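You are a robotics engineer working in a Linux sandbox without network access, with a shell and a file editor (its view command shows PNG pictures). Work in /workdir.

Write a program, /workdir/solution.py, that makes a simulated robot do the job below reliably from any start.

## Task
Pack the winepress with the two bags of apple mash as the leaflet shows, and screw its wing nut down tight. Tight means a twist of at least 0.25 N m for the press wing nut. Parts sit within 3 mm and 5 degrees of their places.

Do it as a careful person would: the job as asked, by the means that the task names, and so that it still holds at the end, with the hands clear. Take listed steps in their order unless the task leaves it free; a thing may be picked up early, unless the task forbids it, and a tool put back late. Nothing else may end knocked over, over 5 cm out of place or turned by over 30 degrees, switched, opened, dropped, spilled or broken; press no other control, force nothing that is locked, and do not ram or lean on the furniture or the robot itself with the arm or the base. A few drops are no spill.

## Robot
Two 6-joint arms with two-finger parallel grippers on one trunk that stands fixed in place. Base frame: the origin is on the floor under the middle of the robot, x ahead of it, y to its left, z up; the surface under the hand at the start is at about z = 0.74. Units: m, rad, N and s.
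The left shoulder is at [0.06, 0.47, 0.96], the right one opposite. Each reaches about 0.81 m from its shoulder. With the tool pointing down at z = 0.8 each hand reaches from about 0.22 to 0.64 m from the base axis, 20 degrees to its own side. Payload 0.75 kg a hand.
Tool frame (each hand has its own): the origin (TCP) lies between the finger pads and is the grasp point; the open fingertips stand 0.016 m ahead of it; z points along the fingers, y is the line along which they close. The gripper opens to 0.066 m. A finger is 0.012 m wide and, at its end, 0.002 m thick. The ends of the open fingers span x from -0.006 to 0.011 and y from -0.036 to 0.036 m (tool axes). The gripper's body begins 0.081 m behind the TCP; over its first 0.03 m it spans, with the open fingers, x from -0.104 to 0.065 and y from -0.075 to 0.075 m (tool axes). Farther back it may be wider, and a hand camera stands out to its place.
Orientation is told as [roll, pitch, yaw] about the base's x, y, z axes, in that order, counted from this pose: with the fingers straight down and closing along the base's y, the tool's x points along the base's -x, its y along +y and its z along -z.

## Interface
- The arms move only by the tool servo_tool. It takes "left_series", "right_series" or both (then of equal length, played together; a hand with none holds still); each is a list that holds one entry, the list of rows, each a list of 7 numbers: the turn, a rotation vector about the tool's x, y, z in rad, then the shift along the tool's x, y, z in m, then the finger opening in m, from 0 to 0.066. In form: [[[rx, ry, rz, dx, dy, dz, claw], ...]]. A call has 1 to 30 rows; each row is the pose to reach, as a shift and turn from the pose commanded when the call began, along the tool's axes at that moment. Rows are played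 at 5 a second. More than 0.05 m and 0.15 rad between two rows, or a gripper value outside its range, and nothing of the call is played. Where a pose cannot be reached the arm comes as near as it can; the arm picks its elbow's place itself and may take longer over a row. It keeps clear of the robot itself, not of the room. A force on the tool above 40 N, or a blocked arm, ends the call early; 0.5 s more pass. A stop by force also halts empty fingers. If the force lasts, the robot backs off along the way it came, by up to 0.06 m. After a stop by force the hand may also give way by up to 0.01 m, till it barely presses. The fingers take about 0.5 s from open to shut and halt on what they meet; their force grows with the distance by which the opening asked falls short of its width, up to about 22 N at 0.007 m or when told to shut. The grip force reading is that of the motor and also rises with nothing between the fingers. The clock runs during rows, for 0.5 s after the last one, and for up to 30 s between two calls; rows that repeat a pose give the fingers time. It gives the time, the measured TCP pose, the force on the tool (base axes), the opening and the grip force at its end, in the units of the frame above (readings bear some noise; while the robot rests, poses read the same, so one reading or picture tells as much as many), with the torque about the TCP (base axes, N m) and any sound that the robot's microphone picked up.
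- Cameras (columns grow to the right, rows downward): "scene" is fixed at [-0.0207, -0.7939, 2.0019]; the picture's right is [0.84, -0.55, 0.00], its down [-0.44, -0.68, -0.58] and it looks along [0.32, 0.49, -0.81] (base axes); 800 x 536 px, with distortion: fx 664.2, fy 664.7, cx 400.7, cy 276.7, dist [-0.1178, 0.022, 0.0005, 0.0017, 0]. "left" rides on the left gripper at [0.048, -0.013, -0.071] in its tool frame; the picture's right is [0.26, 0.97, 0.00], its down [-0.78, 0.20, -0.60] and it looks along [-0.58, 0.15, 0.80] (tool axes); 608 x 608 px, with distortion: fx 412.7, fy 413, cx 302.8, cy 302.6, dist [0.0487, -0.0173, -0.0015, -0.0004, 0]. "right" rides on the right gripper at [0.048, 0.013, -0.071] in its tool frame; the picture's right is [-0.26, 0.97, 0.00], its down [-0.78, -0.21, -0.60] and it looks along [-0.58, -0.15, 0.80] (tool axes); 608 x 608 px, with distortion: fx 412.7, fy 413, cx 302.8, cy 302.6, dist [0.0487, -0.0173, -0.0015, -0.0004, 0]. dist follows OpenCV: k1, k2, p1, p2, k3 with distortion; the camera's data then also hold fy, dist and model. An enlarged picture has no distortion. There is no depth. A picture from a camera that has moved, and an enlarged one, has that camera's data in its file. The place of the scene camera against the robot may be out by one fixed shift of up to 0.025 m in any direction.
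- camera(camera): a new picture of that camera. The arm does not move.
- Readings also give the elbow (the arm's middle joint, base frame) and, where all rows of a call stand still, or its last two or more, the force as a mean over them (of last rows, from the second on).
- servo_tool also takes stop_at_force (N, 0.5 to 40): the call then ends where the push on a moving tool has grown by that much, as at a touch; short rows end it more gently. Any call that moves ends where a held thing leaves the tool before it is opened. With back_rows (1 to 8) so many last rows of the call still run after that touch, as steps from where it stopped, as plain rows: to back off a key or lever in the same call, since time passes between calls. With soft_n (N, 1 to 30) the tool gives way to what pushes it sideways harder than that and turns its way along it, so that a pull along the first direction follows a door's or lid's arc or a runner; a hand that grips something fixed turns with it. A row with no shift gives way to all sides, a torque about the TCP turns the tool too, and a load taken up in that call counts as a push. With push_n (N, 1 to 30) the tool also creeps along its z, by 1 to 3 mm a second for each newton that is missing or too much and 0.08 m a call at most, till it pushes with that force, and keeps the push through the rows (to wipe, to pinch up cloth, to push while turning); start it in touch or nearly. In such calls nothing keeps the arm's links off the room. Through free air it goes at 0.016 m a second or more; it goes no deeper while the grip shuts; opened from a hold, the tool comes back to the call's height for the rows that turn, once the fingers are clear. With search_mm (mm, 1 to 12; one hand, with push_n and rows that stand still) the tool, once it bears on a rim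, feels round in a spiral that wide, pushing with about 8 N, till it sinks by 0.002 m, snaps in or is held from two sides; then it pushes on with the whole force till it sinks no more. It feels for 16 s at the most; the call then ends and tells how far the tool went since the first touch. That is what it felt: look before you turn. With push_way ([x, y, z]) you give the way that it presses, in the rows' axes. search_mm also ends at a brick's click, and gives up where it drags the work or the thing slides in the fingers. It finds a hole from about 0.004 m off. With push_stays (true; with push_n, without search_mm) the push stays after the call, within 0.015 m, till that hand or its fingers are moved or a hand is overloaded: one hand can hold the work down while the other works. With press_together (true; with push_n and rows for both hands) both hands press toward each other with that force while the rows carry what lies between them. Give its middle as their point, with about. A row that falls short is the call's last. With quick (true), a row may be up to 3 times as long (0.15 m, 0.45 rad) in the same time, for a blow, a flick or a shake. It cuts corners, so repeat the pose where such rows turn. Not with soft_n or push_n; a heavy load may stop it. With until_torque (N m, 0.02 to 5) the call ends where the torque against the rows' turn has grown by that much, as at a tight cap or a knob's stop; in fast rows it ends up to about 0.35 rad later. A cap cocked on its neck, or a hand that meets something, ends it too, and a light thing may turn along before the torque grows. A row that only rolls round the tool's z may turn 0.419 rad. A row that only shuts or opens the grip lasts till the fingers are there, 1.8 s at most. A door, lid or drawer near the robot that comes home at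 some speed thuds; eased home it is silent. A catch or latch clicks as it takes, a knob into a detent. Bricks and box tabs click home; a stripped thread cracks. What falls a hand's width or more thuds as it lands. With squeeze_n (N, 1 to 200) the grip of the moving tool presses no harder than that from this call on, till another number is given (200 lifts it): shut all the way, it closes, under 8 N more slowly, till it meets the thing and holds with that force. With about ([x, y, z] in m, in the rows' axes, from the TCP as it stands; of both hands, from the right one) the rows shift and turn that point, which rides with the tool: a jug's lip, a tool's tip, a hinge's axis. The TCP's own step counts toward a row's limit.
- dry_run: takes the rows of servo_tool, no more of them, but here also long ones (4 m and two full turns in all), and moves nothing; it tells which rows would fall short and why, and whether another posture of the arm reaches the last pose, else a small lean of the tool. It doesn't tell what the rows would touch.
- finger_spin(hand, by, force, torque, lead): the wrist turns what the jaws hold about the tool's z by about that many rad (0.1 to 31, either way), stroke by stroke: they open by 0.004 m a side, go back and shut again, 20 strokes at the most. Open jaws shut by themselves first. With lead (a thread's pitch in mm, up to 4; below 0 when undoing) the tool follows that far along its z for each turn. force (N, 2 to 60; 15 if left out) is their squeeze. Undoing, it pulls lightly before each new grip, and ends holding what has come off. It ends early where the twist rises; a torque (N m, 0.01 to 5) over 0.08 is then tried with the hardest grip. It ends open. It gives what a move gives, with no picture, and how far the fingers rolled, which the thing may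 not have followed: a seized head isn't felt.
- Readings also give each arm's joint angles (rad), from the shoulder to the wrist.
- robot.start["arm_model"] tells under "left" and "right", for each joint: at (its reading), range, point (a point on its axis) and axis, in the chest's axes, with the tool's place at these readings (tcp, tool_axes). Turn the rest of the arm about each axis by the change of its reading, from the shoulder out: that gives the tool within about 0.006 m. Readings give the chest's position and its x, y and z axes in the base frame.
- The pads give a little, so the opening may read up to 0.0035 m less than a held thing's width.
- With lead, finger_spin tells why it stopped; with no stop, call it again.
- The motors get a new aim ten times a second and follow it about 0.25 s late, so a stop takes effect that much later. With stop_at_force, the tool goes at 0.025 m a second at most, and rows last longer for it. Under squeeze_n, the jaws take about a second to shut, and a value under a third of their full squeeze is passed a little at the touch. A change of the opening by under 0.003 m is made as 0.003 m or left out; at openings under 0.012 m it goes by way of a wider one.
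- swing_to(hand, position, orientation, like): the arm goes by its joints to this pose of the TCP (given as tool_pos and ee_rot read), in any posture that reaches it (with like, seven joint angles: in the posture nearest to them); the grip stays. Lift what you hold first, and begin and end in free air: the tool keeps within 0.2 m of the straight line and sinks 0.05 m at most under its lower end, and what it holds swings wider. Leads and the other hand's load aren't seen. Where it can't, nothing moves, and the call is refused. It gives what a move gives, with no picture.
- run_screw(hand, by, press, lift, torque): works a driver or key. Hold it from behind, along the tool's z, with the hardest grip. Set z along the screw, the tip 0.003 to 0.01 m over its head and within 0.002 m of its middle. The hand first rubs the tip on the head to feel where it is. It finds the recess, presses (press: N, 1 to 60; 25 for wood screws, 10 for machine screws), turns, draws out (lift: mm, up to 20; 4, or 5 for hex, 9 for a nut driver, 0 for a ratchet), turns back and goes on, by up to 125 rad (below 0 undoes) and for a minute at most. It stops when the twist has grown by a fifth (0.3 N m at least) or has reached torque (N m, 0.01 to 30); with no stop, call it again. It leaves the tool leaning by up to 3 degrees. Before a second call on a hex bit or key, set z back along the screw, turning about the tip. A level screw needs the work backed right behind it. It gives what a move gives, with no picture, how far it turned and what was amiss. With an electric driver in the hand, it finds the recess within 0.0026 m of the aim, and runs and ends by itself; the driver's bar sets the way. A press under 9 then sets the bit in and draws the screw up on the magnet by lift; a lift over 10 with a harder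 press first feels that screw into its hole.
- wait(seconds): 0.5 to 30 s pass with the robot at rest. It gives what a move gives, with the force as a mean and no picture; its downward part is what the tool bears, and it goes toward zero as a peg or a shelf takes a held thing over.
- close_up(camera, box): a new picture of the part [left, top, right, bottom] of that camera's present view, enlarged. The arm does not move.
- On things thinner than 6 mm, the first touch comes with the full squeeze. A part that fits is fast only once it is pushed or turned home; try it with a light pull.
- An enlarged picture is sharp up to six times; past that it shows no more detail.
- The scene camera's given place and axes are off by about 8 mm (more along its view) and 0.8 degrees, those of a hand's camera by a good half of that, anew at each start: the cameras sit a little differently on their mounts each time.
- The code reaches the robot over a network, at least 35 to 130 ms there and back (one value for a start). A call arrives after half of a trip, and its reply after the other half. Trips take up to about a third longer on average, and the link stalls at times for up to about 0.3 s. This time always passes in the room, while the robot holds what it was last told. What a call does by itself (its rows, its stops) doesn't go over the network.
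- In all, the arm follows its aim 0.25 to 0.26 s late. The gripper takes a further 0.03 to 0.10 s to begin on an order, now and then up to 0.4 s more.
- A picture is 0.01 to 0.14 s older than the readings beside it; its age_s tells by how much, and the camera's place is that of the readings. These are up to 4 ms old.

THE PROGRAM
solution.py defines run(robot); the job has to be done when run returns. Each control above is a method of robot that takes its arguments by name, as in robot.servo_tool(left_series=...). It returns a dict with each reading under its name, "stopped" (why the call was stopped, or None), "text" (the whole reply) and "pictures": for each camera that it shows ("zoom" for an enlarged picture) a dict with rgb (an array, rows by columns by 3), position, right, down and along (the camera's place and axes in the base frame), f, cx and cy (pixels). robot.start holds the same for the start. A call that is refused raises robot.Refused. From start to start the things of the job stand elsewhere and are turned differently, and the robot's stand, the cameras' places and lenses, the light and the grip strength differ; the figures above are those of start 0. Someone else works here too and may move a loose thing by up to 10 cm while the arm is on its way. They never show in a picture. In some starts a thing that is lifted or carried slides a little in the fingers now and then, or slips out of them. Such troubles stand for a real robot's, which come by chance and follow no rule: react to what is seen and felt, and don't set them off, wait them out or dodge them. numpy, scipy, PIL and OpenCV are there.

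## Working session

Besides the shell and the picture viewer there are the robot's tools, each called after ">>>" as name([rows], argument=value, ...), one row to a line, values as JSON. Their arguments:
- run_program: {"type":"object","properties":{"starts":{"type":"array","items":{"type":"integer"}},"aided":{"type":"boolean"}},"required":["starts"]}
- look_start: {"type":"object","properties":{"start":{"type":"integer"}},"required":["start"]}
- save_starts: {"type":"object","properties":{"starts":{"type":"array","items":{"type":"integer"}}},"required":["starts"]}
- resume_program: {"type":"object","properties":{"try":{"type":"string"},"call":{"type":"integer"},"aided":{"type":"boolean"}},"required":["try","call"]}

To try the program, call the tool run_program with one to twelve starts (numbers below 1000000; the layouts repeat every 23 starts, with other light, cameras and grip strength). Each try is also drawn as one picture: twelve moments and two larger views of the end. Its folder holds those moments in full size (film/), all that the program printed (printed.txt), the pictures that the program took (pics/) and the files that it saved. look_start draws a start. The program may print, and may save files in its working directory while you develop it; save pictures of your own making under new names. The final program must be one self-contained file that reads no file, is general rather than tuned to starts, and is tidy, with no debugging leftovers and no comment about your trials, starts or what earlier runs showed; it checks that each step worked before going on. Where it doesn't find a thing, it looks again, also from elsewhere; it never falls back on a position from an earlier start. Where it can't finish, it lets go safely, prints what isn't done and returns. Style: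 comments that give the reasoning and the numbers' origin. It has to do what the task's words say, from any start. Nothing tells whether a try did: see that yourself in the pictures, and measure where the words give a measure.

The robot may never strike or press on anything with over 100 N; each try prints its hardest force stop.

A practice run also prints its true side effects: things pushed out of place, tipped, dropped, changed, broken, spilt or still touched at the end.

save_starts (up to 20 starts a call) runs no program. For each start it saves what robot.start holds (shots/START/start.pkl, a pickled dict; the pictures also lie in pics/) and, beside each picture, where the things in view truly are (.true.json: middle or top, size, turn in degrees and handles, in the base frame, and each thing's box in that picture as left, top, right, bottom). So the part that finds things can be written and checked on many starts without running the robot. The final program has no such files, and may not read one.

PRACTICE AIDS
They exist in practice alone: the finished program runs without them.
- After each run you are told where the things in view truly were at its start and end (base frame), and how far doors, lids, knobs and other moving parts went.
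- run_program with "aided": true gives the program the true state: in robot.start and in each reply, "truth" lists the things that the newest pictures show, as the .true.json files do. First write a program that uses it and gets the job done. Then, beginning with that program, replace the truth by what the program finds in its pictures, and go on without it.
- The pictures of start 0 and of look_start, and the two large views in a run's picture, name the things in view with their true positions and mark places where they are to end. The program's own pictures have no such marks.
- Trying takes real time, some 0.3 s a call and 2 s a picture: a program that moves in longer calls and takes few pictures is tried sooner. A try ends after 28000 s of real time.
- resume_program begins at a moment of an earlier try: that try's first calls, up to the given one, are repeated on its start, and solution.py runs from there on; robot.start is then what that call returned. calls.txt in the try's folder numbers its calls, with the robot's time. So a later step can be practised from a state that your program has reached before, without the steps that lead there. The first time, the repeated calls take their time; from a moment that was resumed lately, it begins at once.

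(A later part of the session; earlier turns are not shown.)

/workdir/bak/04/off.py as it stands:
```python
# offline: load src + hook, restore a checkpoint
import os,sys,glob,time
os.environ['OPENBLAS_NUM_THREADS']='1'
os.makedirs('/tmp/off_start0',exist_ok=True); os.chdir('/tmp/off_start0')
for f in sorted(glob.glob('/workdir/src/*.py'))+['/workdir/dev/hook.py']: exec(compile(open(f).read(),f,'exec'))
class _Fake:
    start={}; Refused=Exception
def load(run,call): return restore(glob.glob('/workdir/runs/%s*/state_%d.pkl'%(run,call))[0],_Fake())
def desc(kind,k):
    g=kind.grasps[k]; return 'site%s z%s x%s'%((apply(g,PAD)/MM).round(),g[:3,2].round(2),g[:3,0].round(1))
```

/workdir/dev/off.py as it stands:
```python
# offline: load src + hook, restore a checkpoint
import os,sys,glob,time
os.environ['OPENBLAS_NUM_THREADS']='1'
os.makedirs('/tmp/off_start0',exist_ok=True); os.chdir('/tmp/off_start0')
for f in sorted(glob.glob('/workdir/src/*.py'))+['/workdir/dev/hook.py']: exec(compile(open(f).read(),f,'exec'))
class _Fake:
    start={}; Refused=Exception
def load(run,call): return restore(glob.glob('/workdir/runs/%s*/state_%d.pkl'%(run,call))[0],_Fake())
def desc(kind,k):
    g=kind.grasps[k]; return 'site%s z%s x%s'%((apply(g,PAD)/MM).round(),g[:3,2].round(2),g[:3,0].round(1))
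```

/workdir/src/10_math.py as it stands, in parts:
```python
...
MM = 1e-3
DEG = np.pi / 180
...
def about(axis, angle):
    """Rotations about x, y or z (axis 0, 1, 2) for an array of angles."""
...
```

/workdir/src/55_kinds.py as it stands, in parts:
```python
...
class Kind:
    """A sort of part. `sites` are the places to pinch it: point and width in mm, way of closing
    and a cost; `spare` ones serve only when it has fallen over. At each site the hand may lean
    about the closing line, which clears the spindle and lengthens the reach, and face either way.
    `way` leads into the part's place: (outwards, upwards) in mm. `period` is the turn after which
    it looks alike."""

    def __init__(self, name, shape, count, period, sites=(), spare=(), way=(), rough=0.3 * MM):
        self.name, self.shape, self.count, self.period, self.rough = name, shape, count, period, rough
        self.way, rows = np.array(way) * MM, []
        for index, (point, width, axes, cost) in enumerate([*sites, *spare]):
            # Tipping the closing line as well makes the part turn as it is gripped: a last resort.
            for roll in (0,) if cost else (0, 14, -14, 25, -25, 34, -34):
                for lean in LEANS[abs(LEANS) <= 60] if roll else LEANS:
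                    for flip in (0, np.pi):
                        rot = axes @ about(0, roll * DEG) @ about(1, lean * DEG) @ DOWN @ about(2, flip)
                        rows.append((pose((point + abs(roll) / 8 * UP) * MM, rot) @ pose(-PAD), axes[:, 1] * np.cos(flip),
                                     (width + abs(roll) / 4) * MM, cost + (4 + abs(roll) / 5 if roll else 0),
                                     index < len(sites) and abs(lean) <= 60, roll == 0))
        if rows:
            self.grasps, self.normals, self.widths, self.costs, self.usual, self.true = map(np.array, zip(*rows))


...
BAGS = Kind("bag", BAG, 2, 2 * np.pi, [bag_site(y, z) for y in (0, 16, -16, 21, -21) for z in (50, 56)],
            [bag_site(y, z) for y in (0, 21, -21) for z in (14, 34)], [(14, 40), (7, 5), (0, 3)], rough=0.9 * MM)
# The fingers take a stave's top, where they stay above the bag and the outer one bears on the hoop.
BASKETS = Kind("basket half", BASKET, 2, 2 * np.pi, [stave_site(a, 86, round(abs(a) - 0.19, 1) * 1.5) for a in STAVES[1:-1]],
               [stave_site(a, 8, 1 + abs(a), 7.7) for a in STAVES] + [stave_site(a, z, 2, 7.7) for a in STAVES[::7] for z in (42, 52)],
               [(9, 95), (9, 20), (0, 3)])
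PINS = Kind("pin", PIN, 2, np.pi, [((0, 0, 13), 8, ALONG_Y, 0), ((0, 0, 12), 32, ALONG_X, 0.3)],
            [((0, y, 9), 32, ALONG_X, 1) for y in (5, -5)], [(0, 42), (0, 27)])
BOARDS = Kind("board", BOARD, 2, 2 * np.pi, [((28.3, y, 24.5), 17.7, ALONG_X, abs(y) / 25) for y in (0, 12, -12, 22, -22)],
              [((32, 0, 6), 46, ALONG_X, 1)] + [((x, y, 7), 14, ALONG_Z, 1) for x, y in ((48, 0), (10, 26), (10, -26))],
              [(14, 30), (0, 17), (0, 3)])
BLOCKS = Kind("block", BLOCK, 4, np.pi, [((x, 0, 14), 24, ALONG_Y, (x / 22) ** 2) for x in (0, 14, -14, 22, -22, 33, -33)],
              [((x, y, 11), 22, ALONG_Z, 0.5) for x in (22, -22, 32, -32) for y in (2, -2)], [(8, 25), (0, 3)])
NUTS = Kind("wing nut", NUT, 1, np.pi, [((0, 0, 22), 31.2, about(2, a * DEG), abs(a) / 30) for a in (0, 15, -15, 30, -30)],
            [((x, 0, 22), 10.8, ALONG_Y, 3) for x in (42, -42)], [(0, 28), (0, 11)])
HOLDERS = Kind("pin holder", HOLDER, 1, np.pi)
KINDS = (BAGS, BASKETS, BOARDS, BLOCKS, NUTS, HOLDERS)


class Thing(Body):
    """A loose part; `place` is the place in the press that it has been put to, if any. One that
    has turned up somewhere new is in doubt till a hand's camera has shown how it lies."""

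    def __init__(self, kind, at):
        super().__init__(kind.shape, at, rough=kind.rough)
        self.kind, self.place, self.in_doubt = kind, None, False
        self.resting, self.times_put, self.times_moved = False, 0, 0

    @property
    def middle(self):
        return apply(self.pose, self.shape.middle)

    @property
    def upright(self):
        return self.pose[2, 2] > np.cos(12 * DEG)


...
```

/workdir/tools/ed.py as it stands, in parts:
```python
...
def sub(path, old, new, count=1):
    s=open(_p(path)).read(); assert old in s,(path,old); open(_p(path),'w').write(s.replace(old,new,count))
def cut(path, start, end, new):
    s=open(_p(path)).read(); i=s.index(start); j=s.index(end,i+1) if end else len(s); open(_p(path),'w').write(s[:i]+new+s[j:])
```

View /workdir/shots/16/pics/000_scene.png

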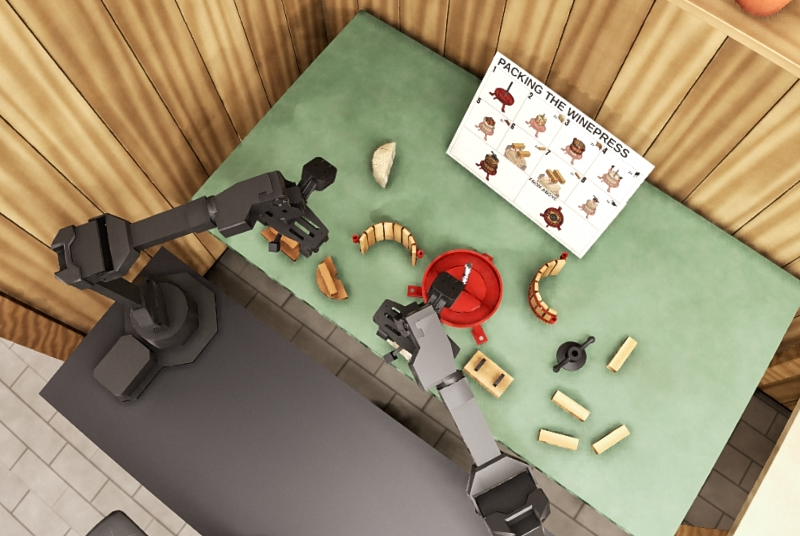

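```bash
cd /workdir && for d in runs/011_start* runs/019_start*; do echo "== $d"; grep -E "TROUBLE|STOPPED|SOUND|done real" $d/log.txt | cut -c1-150 | head -8; done; python3 -c "
import pickle; print(pickle.load(open('dev/presses.pkl','rb')))"
```

```text
== runs/011_start0
== runs/011_start12
== runs/011_start15
== runs/011_start18
== runs/011_start2
== runs/011_start3
== runs/011_start5
== runs/011_start7
== runs/019_start0
[892 1178] TROUBLE f476 the wing nut does not lie in the hand as it should
[894 1181] STOPPED servo_tool stopped in row 4 (right hand): the held thing left the tool; the commanded pose is now the measured one
[894 1181] TROUBLE f476 the right arm was stopped: stopped in row 4 (right hand): the held thing left the tool; the commanded pose is now the measured
[905 1194] TROUBLE f485 the wing nut is not where it was
[916 1209] TROUBLE f494 the wing nut is not where it was
[927 1225] TROUBLE f503 the wing nut is not where it was
[938 1240] TROUBLE f512 the wing nut is not where it was
[949 1256] TROUBLE f521 the wing nut is not where it was
== runs/019_start1
[999 1362] done real 719 cpu 64
== runs/019_start3
[347 487] TROUBLE disturbed
[411 569] STOPPED servo_tool stopped in row 8 (right hand): the held thing left the tool; the commanded pose is now the measured one
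[411 569] TROUBLE f251 the right arm was stopped: stopped in row 8 (right hand): the held thing left the tool; the commanded pose is now the measured 
[825 1066] SOUND heard: thud
[825 1066] STOPPED servo_tool stopped in row 14 (right hand): the held thing left the tool; the commanded pose is now the measured one
[825 1066] TROUBLE f440 the right arm was stopped: stopped in row 14 (right hand): the held thing left the tool; the commanded pose is now the measure
[942 1204] TROUBLE f502 the wing nut does not go home
[945 1208] TROUBLE f503 no free spot for the wing nut
== runs/019_start4
[133 242] SOUND heard: thud
[133 242] STOPPED servo_tool stopped in row 9 (left hand): the held thing left the tool; the commanded pose is now the measured one
[133 242] TROUBLE f87 the left arm was stopped: stopped in row 9 (left hand): the held thing left the tool; the commanded pose is now the measured one
[160 297] TROUBLE f176 the bag is not where it was
[185 347] TROUBLE f261 the bag is not where it was
[211 400] TROUBLE f352 the bag is not where it was
[256 492] TROUBLE f466 no bag is in sight
[276 526] TROUBLE f544 the bag is not where it was
== runs/019_start5
[755 985] STOPPED servo_tool stopped in row 5 (right hand): the arm was blocked; the commanded pose is now the measured one
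[755 985] TROUBLE f366 the right arm was stopped: stopped in row 5 (right hand): the arm was blocked; the commanded pose is now the measured one
[760 992] STOPPED servo_tool stopped in row 5 (right hand): the arm was blocked; the commanded pose is now the measured one
[760 992] TROUBLE f370 the right arm was stopped: stopped in row 5 (right hand): the arm was blocked; the commanded pose is now the measured one
[908 1182] TROUBLE f458 no hand reaches all round the wing nut
[914 1186] TROUBLE f468 no hand reaches all round the wing nut
[919 1186] TROUBLE f478 no hand reaches all round the wing nut
[924 1186] TROUBLE f488 no hand reaches all round the wing nut
== runs/019_start6
[289 426] TROUBLE f150 the basket half is not where it was
[1101 1486] done real 768 cpu 75
{0: (np.float64(0.49999999999999994), np.float64(-0.10000000000000003)), 1: (np.float64(0.44999999999999996), np.float64(-0.050000000000000044)), 2: (np.float64(0.44999999999999996), np.float64(-0.10000000000000003)), 3: (np.float64(0.49999999999999994), np.float64(-0.10000000000000003)), 4: (np.float64(0.44999999999999996), np.float64(-0.15000000000000002)), 5: (np.float64(0.49999999999999994), np.float64(-5.551115123125783e-17)), 6: (np.float64(0.5499999999999999), np.float64(-0.10000000000000003)), 7: (np.float64(0.44999999999999996), np.float64(-0.15000000000000002)), 8: (np.float64(0.49999999999999994), np.float64(-0.15000000000000002)), 9: (np.float64(0.5499999999999999), np.float64(-0.10000000000000003)), 10: (np.float64(0.44999999999999996), np.float64(-0.10000000000000003)), 11: (np.float64(0.44999999999999996), np.float64(-0.15000000000000002)), 12: (np.float64(0.49999999999999994), np.float64(-0.10000000000000003)), 13: (np.float64(0.49999999999999994), np.float64(-0.10000000000000003)), 14: (np.float64(0.44999999999999996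), np.float64(-0.050000000000000044)), 15: (np.float64(0.44999999999999996), np.float64(-0.10000000000000003)), 16: (np.float64(0.49999999999999994), np.float64(-5.551115123125783e-17)), 17: (np.float64(0.49999999999999994), np.float64(-0.10000000000000003)), 18: (np.float64(0.44999999999999996), np.float64(-0.050000000000000044)), 19: (np.float64(0.49999999999999994), np.float64(-0.10000000000000003))}grep: runs/011_start0/log.txt: No such file or directory
grep: runs/011_start12/log.txt: No such file or directory
grep: runs/011_start15/log.txt: No such file or directory
grep: runs/011_start18/log.txt: No such file or directory
grep: runs/011_start2/log.txt: No such file or directory
grep: runs/011_start3/log.txt: No such file or directory
grep: runs/011_start5/log.txt: No such file or directory
grep: runs/011_start7/log.txt: No such file or directory
```

```bash
cd /workdir && ls runs/019_start0 | grep -v '^f[0-9]' | head -40; sed -n '/^\[88[0-9] /,/^\[916 /p' runs/019_start0/log.txt | cut -c1-200 | head -40; echo; sed -n '/^\[81[0-9] /,/^\[95[0-9] /p' runs/019_start3/log.txt | cut -c1-200 | grep -v "^\[[0-9 ]*\]     " | head -60
```

```text
calls.txt
cams.pkl
film
film.png
log.txt
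pics
printed.txt
solution.py
state_108.pkl
state_136.pkl
state_185.pkl
state_231.pkl
state_264.pkl
state_296.pkl
state_343.pkl
state_395.pkl
state_437.pkl
state_482.pkl
state_501.pkl
state_550.pkl
state_57.pkl
state_591.pkl
state_634.pkl
state_678.pkl
state_727.pkl
state_769.pkl
state_811.pkl
state_874.pkl
state_902.pkl
state_913.pkl
state_924.pkl
state_935.pkl
state_946.pkl
state_957.pkl
state_968.pkl
views.pkl
[883 1168]   locate f470 wing nut 439 0.91 err (4.5 -0.1 3.1 | -0.0 t0.3)
[889 1174]   locate f472 wing nut 709 0.91 err (4.1 -0.2 2.3 | 0.0 t0.3)
[892 1178]   load f476 False 0.85 slid <0.0 -0.0 0.0 | 0.0 0.0 0.0> err (6.1 -0.4 16.3 | -14.9 t0.9) f471 186 0.89 fix [ 0.8 -0.4 -0.7] 0.21 w 30.2 F [ -2.7  -2.6 -12.8]
[892 1178] TROUBLE f476 the wing nut does not lie in the hand as it should
[894 1181] STOPPED servo_tool stopped in row 4 (right hand): the held thing left the tool; the commanded pose is now the measured one
[894 1181] TROUBLE f476 the right arm was stopped: stopped in row 4 (right hand): the held thing left the tool; the commanded pose is now the measured one
[902 1187] survey f484 press [ 0.51 -0.1 ] 0.1 area [ 0.28  1.04 -0.79  0.57] cpu 75
[902 1187]     board [ 0.54 -0.1   0.89] (-0.1 0.0 -0.1 | -0.9 t0.0)
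[902 1187]     board [ 0.48 -0.1   0.89] (-0.7 -0.5 -0.0 | -0.6 t0.0)
[902 1187]     bag [ 0.54 -0.1   0.84] (-59.2 -0.0 0.0 | -179.6 t0.0)
[902 1187]     basket half [ 0.47 -0.1   0.84] (-0.3 -1.2 0.0 | -1.2 t0.0)
[902 1187]     block [ 0.48 -0.1   0.93] (1.2 -0.2 -0.0 | -0.5 t0.0)
[902 1187]     block [ 0.51 -0.08  0.91] (0.4 -0.3 -0.0 | -0.7 t0.0)
[902 1187]     bag [ 0.48 -0.1   0.84] (1.0 -0.0 0.0 | -0.4 t0.0)
[902 1187]     block [ 0.54 -0.1   0.93] (-0.6 -0.5 -0.0 | -0.2 t0.0)
[902 1187]     basket half [ 0.54 -0.1   0.84] (-1.2 -0.2 0.1 | -0.4 t0.1)
[902 1187]     block [ 0.51 -0.13  0.91] (0.3 0.2 0.0 | -0.6 t0.0)
[902 1187]     pin [ 0.51 -0.18  0.88] (1.5 -0.2 -0.0 | -0.3 t0.0)
[902 1187]     pin [ 0.51 -0.03  0.88] (0.5 -0.0 -0.0 | -3.2 t0.0)
[902 1187]     wing nut [0.63 0.05 0.76] (-79.8 -176.3 -217.0 | -5.8 t0.0)
[902 1187] checkpoint 902
[903 1187] PICK wing nut left [0.63 0.05 0.76] site [ 0.  0. 22.] lean 60 
[905 1194] TROUBLE f485 the wing nut is not where it was
[905 1194]   locate f485 wing nut 148 0.26 err (-79.8 -176.3 -217.0 | -5.8 t0.0)
[913 1202] survey f493 press [ 0.51 -0.1 ] 0.1 area [ 0.28  1.04 -0.79  0.57] cpu 76
[913 1202]     board [ 0.54 -0.1   0.89] (-0.1 0.0 -0.1 | -0.9 t0.0)
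[913 1202]     board [ 0.48 -0.1   0.89] (-0.7 -0.5 -0.0 | -0.6 t0.0)
[913 1202]     bag [ 0.54 -0.1   0.84] (-59.2 -0.0 0.0 | -179.6 t0.0)
[913 1202]     basket half [ 0.47 -0.1   0.84] (-0.3 -1.2 0.0 | -1.2 t0.0)
[913 1202]     block [ 0.48 -0.1   0.93] (1.2 -0.2 -0.0 | -0.5 t0.0)
[913 1202]     block [ 0.51 -0.08  0.91] (0.4 -0.3 -0.0 | -0.7 t0.0)
[913 1202]     bag [ 0.48 -0.1   0.84] (1.0 -0.0 0.0 | -0.4 t0.0)
[913 1202]     block [ 0.54 -0.1   0.93] (-0.6 -0.5 -0.0 | -0.2 t0.0)
[913 1202]     basket half [ 0.54 -0.1   0.84] (-1.2 -0.2 0.1 | -0.4 t0.1)
[913 1202]     block [ 0.51 -0.13  0.91] (0.3 0.2 0.0 | -0.6 t0.0)
[913 1202]     pin [ 0.51 -0.18  0.88] (1.5 -0.2 -0.0 | -0.3 t0.0)
[913 1202]     pin [ 0.51 -0.03  0.88] (0.5 -0.0 -0.0 | -3.2 t0.0)
[913 1202]     wing nut [0.63 0.05 0.76] (-79.5 -176.3 -217.0 | -5.7 t0.0)
[913 1202] checkpoint 913
[914 1202] PICK wing nut left [0.63 0.05 0.76] site [ 0.  0. 22.] lean 60 

[815 1053]   locate f438 block 179 1.00 err (-0.0 0.6 1.0 | 0.2 t0.1)
[821 1059]   locate f439 block 309 1.00 err (-0.0 0.5 0.7 | 0.2 t0.1)
[824 1062]   load f440 True 0.95 slid <-0.6 -0.2 0.2 | 0.1 -0.2 -0.1> err (0.4 1.3 0.9 | 0.1 t0.5) f434 676 0.83 fix [-0.5 -1.1 -2.9] 0.15 w 22.8 F [ 4.1 -0.7 -2.3]
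[825 1066] SOUND heard: thud
[825 1066] STOPPED servo_tool stopped in row 14 (right hand): the held thing left the tool; the commanded pose is now the measured one
[825 1066] TROUBLE f440 the right arm was stopped: stopped in row 14 (right hand): the held thing left the tool; the commanded pose is now the measured one
[835 1077] survey f448 press [ 0.52 -0.12] 0.1 area [ 0.31  1.04 -0.8   0.54] cpu 71
[835 1077] checkpoint 835
[836 1077] PICK block right [ 0.62 -0.24  0.75] site [-14.   0.  14.] lean 28 
[840 1088]   locate f449 block 78 1.00 err (0.5 0.7 0.2 | -0.1 t0.0)
[842 1090]   locate f450 block 178 1.00 err (0.5 0.7 0.2 | -0.1 t0.0)
[848 1096]   locate f451 block 309 1.00 err (0.6 0.7 0.4 | -0.1 t0.1)
[856 1104]   load f452 True 0.95 slid <0.3 -0.1 0.3 | 0.1 -0.6 0.1> err (0.2 -0.0 1.3 | 0.1 t1.1)  w 22.8 F [ 4.1  1.3 -1.6]
[859 1110]   load f454 True 0.97 slid <0.3 -0.0 0.2 | -0.0 0.1 0.2> err (0.4 -1.2 -1.8 | 0.1 t0.8) f453 507 0.76 fix [-1.2 -0.6 -2.4] 0.42 w 22.8 F [2.4 0.5 0.8]
[864 1114]   load f456 True 0.96 slid <0.2 0.0 -0.0 | -0.1 -0.0 0.1> err (1.1 -1.5 -2.4 | -0.0 t0.1) f455 503 0.78 fix [-1.  -0.7 -2.3] 0.36 w 22.8 F [-4.1 -2.2 -0.7]
[864 1114]  guided <-1.1 -0.5 -0.4 | -0.0 0.1 -0.0> true <0.0 -2.0 2.0 | -0.0>
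[870 1120]   load f458 True 0.97 slid <0.3 -0.1 0.3 | 0.1 0.0 0.2> err (0.6 -0.6 -1.8 | 0.1 t0.1) f457 547 0.77 fix [-0.9 -0.8 -2. ] 0.51 w 22.8 F [ 5.7  2.6 -0.7]
[875 1124]   load f460 True 0.97 slid <0.3 -0.1 0.4 | 0.1 -0.1 0.1> err (0.6 -1.1 -2.2 | -0.1 t0.3) f459 547 0.76 fix [-0.9 -0.4 -1.7] 0.47 w 22.8 F [ 4.9  2.1 -0.3]
[881 1129]   load f462 True 0.91 slid <0.3 -0.1 0.3 | 0.1 -0.3 0.1> err (0.8 -1.0 -1.7 | 0.0 t0.3) f461 569 0.78 fix [-1.5 -0.3 -2. ] 0.50 w 22.8 F [ 2.   1.9 -0.9]
[881 1129]  guided <0.2 -0.0 -0.7 | -0.1 -0.3 0.0> true <1.0 -1.0 1.0 | -0.0>
[883 1130]   load f464 True 0.92 slid <0.3 -0.1 0.4 | 0.1 -0.1 0.1> err (1.0 -1.1 -2.4 | -0.1 t0.1) f463 566 0.75 fix [-1.2 -0.2 -1.6] 0.59 w 22.8 F [ 1.  -0.9  0.7]
[888 1136] PUT f468 block True 167 0.98 <0.1 -0.2 -0.0 | -0.0 -0.0 -0.1> TRUE <1.0 -1.0 0.0 | -0.0> real 647
[888 1136] checkpoint 888
[889 1136] PICK wing nut right [ 0.53 -0.33  0.76] site [ 0.  0. 22.] lean 20 
[891 1143]   locate f469 wing nut 216 0.87 err (3.5 0.5 7.1 | 0.4 t0.4)
[893 1145]   locate f470 wing nut 460 0.85 err (3.5 0.2 6.3 | 0.2 t0.7)
[895 1147]   locate f471 wing nut 749 0.82 err (3.3 -0.1 5.0 | -0.0 t0.6)
[903 1156]   load f472 True 0.89 slid <0.0 0.6 -0.0 | -0.1 0.3 -0.1> err (3.7 0.1 4.7 | -0.4 t1.6) f466 703 0.81 fix [-1.  -0.5 -2.7] 0.37 w 30.2 F [ 0.   0.3 -7.2]
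[907 1163]   load f474 True 0.87 slid <-0.0 0.6 -0.1 | 0.1 0.3 -0.1> err (3.3 0.4 3.4 | -0.3 t0.2) f473 141 0.89 fix [ 1.  -0.2 -1.5] 0.26 w 30.2 F [ 0.  -0.2 -3.2]
[911 1166]   load f476 True 0.88 slid <-0.0 0.6 -0.2 | 0.1 0.2 -0.1> err (3.3 -0.1 2.5 | -0.4 t0.1) f475 147 0.93 fix [ 0.5 -0.5 -1.7] 0.32 w 30.2 F [ 5.5  4.5 -1.7]
[911 1166]  guided <-1.0 0.3 -0.5 | 0.1 -0.0 -0.4> true <2.2 0.1 -3.0 | 0.0>tilt1
[917 1172]   load f478 True 0.87 slid <-0.1 0.6 -0.1 | 0.2 0.8 -0.2> err (3.1 0.2 2.3 | -0.1 t0.5) f477 194 0.97 fix [ 0.7 -0.5 -1.2] 0.35 w 30.2 F [-6.7 -5.4  3. ]
[923 1176]   load f483 True 0.89 slid <-0.8 0.6 -0.1 | -0.1 4.8 -0.2> err (3.0 -0.4 1.8 | 0.1 t4.9) f479 225 0.91 fix [ 0.9 -0.4 -1.1] 0.30 w 30.2 F [-0.5 -0.4 -4.7]
[929 1182]   load f488 True 0.94 slid <-1.7 0.8 0.1 | -0.2 11.9 -0.8> err (4.0 -0.8 3.6 | -0.1 t5.1) f484 89 0.85 fix [ 1.1 -0.5 -1. ] 0.15 w 30.2 F [ 1.3  1.  -5.2]
[929 1182]  guided <5.0 -0.9 14.6 | -1.4 4.9 -0.1> true <9.1 -1.7 11.0 | 0.0>tilt4
[933 1187]   load f490 True 0.95 slid <-1.9 0.8 -0.1 | -0.4 13.7 -0.7> err (4.2 -0.7 3.0 | -0.6 t0.5) f489 97 0.94 fix [ 0.7 -0.6 -0.6] 0.14 w 30.2 F [ 0.  -2.4  9.3]
[936 1192]   load f495 True 0.95 slid <-1.9 0.8 0.0 | -0.4 15.6 -0.6> err (3.4 -0.7 2.1 | -0.5 t0.7) f491 97 0.97 fix [ 0.5 -0.1 -0.6] 0.11 w 30.2 F [-0.4 -2.3  8.2]
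[939 1198]   load f497 True 0.95 slid <-1.9 0.9 0.1 | -0.4 15.7 -0.6> err (3.7 -0.0 2.4 | -0.3 t0.8) f496 100 0.97 fix [ 0.3 -0.1 -0.6] 0.10 w 30.2 F [-1.1 -2.6  5.9]
[942 1204]   load f502 True 0.88 slid <-3.3 0.8 0.2 | 0.2 26.6 -0.7> err (3.1 -0.4 1.7 | -0.9 t10.3) f498 111 0.95 fix [ 0.4 -0.2 -0.9] 0.15 w 30.2 F [-3.7 -4.1  7. ]
[942 1204] TROUBLE f502 the wing nut does not go home
[945 1208]   load f503 True 0.91 slid <-3.4 0.7 0.1 | 0.4 27.1 -0.8> err (3.7 -1.6 2.4 | -0.7 t11.1)  w 30.2 F [ 1.1  1.4 -5.1]
[945 1208] TROUBLE f503 no free spot for the wing nut
[948 1216]   load f504 True 0.89 slid <-3.4 0.7 0.3 | 0.3 27.2 -0.8> err (3.0 -0.6 1.1 | -0.0 t10.6)  w 30.2 F [ 1.1  0.4 -5.7]
[948 1216] TROUBLE f504 no free spot for the wing nut
[951 1223]   load f505 True 0.91 slid <-3.5 0.7 0.4 | 0.3 27.1 -0.8> err (3.9 -0.4 2.3 | -0.4 t10.3)  w 30.2 F [ 0.6  1.  -4.4]
```

```bash
cd /workdir && grep -h FINAL runs/019_start*/log.txt | cut -c1-420; python3 dev/hist.py 019_start1 019_start6 | cut -c1-170
```

```text
[969 1280] FINAL boa<0.5 0 0 | 0> boa<0.5 -0 0 | 0> bag<-1 -1 0 | 1> bas<-0.5 1 0 | 1> blo<0 -1 0 | 0> blo<0 -0 0 | 1> bag<-1 1 0 | 0> blo<0 -1 0 | 0> bas<0.5 0 0 | 0> blo<-2 -0 0 | 1> pin<1 -0.5 -0 | -1> pin<0 -0.5 -0 | 3>
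[999 1362] FINAL win<0 -0 -11 | 0> bag<-2 0 0 | -1> bag<-2 -1 0 | 0> boa<-1.5 -0 0 | 1> boa<-1.5 2 0 | 1> blo<1 1 0 | 0> bas<1.5 2 0 | 0> blo<-1 1 0 | -1> blo<-2 -2 0 | -1> blo<-1 2 0 | 0> bas<-1.5 -0 0 | 1> pin<-1 -1.5 -0 | 5> pin<-2 -1.5 0 | 3>
[985 1317] FINAL bas<-0.5 -1 0 | 1> bag<0 -0 0 | 1> bas<-0.5 1 0 | 1> bag<-2 0 0 | -1> pin<1 1.5 0 | -0> boa<1.5 1 -0 | 0> boa<0.5 -1 -0 | 1> blo<-2 -1 -0 | 1> blo<-1 -0 -0 | -0> blo<-1 0 -0 | 0> pin<0 1.5 0 | -0> blo<1 -1 0 | -0>
[331 634] FINAL bag<0 -2 0 | 1>
[930 1186] FINAL boa<-2.5 2 0 | 0> boa<1.5 1 0 | 0> bag<-2 0 -0 | -2> blo<-2 -2 0 | -0> blo<-2 1 -0 | 0> blo<-1 1 0 | -0> bas<1.5 0 0 | 0> bag<-1 2 0 | 0> blo<-1 3 -0 | -1> bas<-1.5 -0 0 | 0> pin<1 -0.5 0 | -0> pin<-2 1.5 0 | 1> win<-0 0 -1 | 1>
[1101 1486] FINAL bag<-1 1 0 | 0> bas<-1.5 -0 0 | 0> bag<-2 -0 0 | 0> boa<3.5 2 0 | 1> blo<3 0 0 | -0> bas<2.5 2 0 | 0> blo<-1 -1 0 | -1> boa<-2.5 -2 0 | -1> blo<1 2 0 | -1> win<1.4 0.4 3 | 29>tilt4 blo<0 -0 0 | -2> pin<2 1.5 -0 | 6> pin<2 1.5 0 | 4>
019_start1
   107 [bag] bag1(2 1|0 t1)
   110 [-] bag1(2 1|0)
   157 [bag] bag0(-1 0|0 t1)
   166 [bag] bag0(-2 0|-1)
   169 [-] bag1(2 1|1)
   219 [basket half] bas1(0.5 1|0)
   308 [basket half] bas0(-0.5 0|0)
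   311 [-] bas0(-1.5 0|0)
   364 [pin] bas0(-0.5 0|1) bas1(1.5 0|0)
   367 [-] pin1(2 0.5|-1)
   427 [pin] bas0(-0.5 0|0) pin1(2 0.5|-2) bas1(0.5 1|1) pin0(-1 0.5|-1 t1)
   430 [-] bas0(-0.5 1|1) pin0(-1 0.5|-1)
   455 [pin] bas0(-0.5 0|1) pin1(2 0.5|-1) bas1(0.5 0|1)
   474 [pin] bas0(-0.5 1|0) pin1(1 1.5|0) pin0(-1 0.5|1)
   525 [board] boa1(-0.5 1|1 t1)
   527 [board] boa1(0.5 0|1 t1)
   533 [board] boa1(0.5 0|1)
   536 [-] boa1(1.5 0|1)
   596 [board] boa0(-1.5 2|0 t1)
   602 [board] bas0(1.5 2|0) pin1(2 1.5|3) bas1(1.5 0|1) pin0(1 1.5|5)
   611 [board] boa0(-1.5 2|1)
   662 [block] blo1(2 1|1)
   711 [block] blo0(-1 0|0)
   718 [-] blo0(2 1|0)
   769 [block] blo1(1 0|0)
   819 [block] blo0(0 1|0 t1)
   825 [block] blo1(1 0|1)
   830 [-] blo0(2 1|1)
   877 [wing nut] win0(0 0|0)
   995 [-] bag1(2 1|0) blo0(2 2|-1) blo1(1 1|0) blo0(2 1|0) blo1(1 1|-1)
019_start6
   90 [bag] bag1(1 0|0 t1)
   93 [-] bag1(2 0|0)
   178 [bag] bag0(1 1|0)
   184 [bag] bag0(-2 3|0)
   192 [bag] bag0(-1 1|0 t1)
   195 [-] bag0(-1 1|0)
   254 [-] bas1(0.5 0|0)
   335 [basket half] bas0(-0.5 1|0 t1)
   349 [basket half] bas0(-0.5 -1|0 t1)
   352 [-] bas0(-1.5 -1|0)
   402 [pin] bas0(-1.5 1|0) pin1(0 1.5|1 t3) bas1(0.5 1|0)
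   405 [-] pin1(0 1.5|1)
   440 [pin] bas0(-1.5 -1|1) pin1(0 -0.5|0) bas1(-0.5 -1|0)
   457 [pin] bas0(-1.5 0|0) pin1(-1 0.5|0) bas1(-0.5 1|0) pin0(-1 0.5|0 t2)
   460 [-] pin0(0 0.5|0)
   507 [board] boa0(-1.5 0|0)
   513 [board] bas0(0.5 2|0) pin1(0 1.5|0) pin0(0 1.5|3)
   519 [board] bas0(2.5 2|0) pin1(2 1.5|4) boa0(0.5 1|1 t1) bas1(1.5 1|0) pin0(2 1.5|4)
   524 [-] boa0(3.5 3|1)
   597 [board] pin1(2 0.5|6) bas1(1.5 0|0)
   599 [board] pin1(2 1.5|6) boa1(2.5 2|0 t1)
   602 [-] boa1(2.5 1|0)
   646 [block] blo1(1 2|0 t1)
   649 [-] blo1(1 2|0)
   700 [-] blo0(2 0|0)
   741 [block] blo1(-1 0|0 t1)
   744 [-] blo1(-1 0|0)
   822 [-] blo0(1 -1|0)
   840 [block] blo0(2 0|1)
   853 [block] blo0(-1 0|0 t1) blo1(-1 1|0)
   859 [block] blo0(-1 1|1 t1)
   865 [block] blo0(2 0|0)
   868 [block] blo0(3 0|0) blo0(0 1|0) blo1(0 1|0)
   871 [-] blo0(3 0|1) blo1(-1 1|0)
   934 [-] win0(0 0|1)
   959 [wing nut] win0(0 0|-1)
   965 [wing nut] win0(0 0|1)
   992 [-] win0(0 0|2)
   1097 [-] boa0(3.5 2|1) blo0(3 0|0) blo0(0 0|-2) boa1(2.5 2|-1) blo1(1 2|-1) blo1(-1 1|-1)
```

```bash
cd /workdir && cp -r src bak/05 && cat tools/ed.py && grep -h "load f" runs/019_start*/log.txt | grep -o "w 2[0-4]\.[0-9]" | sort | uniq -c && python3 - <<'EOF'
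import sys; sys.path.insert(0,'/workdir/tools')
from ed import *
# ---- kinds
sub('55','''    `way` leads into the part's place: (outwards, upwards) in mm. `period` is the turn after which
    it looks alike."""

    def __init__(self, name, shape, count, period, sites=(), spare=(), way=(), rough=0.3 * MM):
        self.name, self.shape, self.count, self.period, self.rough = name, shape, count, period, rough
''','''    `way` leads into the part's place: (outwards, upwards) in mm. `period` is the turn after which
    it looks alike; one that is `two_faced` also does so upside down. `rests` are the attitudes in
    which it may be set down on the table."""

    def __init__(self, name, shape, count, period, sites=(), spare=(), way=(), rough=0.3 * MM, two_faced=False, rests=(np.eye(3),)):
        self.name, self.shape, self.count, self.period, self.rough = name, shape, count, period, rough
        self.two_faced, self.rests = two_faced, rests
''')
sub('55','[(14, 40), (7, 5), (0, 3)], rough=0.9 * MM)','[(14, 40), (7, 5), (0, 3)], rough=0.9 * MM, two_faced=True)')
sub('55','[(0, 42), (0, 27)])','[(0, 42), (0, 27)], rests=about(0, np.array([90, -90]) * DEG))')
sub('55','for y in (2, -2)], [(8, 25), (0, 3)])','for y in (2, -2)], [(8, 25), (0, 3)], two_faced=True)')
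sub('55','KINDS = (BAGS, BASKETS, BOARDS, BLOCKS, NUTS, HOLDERS)','KINDS = (BASKETS, BAGS, HOLDERS, BOARDS, NUTS, BLOCKS, PINS)      # the bulkiest first')
cut('55','class Thing(Body):','    @property\n    def middle','''class Thing(Body):
    """A loose part; `place` is the place in the press that it has been put to, if any."""

    def __init__(self, kind, at):
        super().__init__(kind.shape, at, rough=kind.rough)
        self.kind, self.place, self.resting, self.times_put = kind, None, False, 0

''')
EOF
sed -n 60,85p src/55_kinds.py
```

```text
import glob
def _p(path): return path if '/' in path else glob.glob('/workdir/src/'+path+'*')[0]
def sub(path, old, new, count=1):
    s=open(_p(path)).read(); assert old in s,(path,old); open(_p(path),'w').write(s.replace(old,new,count))
def cut(path, start, end, new):
    s=open(_p(path)).read(); i=s.index(start); j=s.index(end,i+1) if end else len(s); open(_p(path),'w').write(s[:i]+new+s[j:])
     35 w 22.7
     69 w 22.8
     32 w 22.9
     30 w 23.0
     10 w 23.1
NUTS = Kind("wing nut", NUT, 1, np.pi, [((0, 0, 22), 31.2, about(2, a * DEG), abs(a) / 30) for a in (0, 15, -15, 30, -30)],
            [((x, 0, 22), 10.8, ALONG_Y, 3) for x in (42, -42)], [(0, 28), (0, 11)])
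HOLDERS = Kind("pin holder", HOLDER, 1, np.pi)
KINDS = (BASKETS, BAGS, HOLDERS, BOARDS, NUTS, BLOCKS, PINS)      # the bulkiest first


class Thing(Body):
    """A loose part; `place` is the place in the press that it has been put to, if any."""

    def __init__(self, kind, at):
        super().__init__(kind.shape, at, rough=kind.rough)
        self.kind, self.place, self.resting, self.times_put = kind, None, False, 0

    @property
    def middle(self):
        return apply(self.pose, self.shape.middle)

    @property
    def upright(self):
        return self.pose[2, 2] > np.cos(12 * DEG)


class Place:
    """Where a part belongs: a frame whose x points away from the spindle, and the turns about
    its z at which the part is right."""
```

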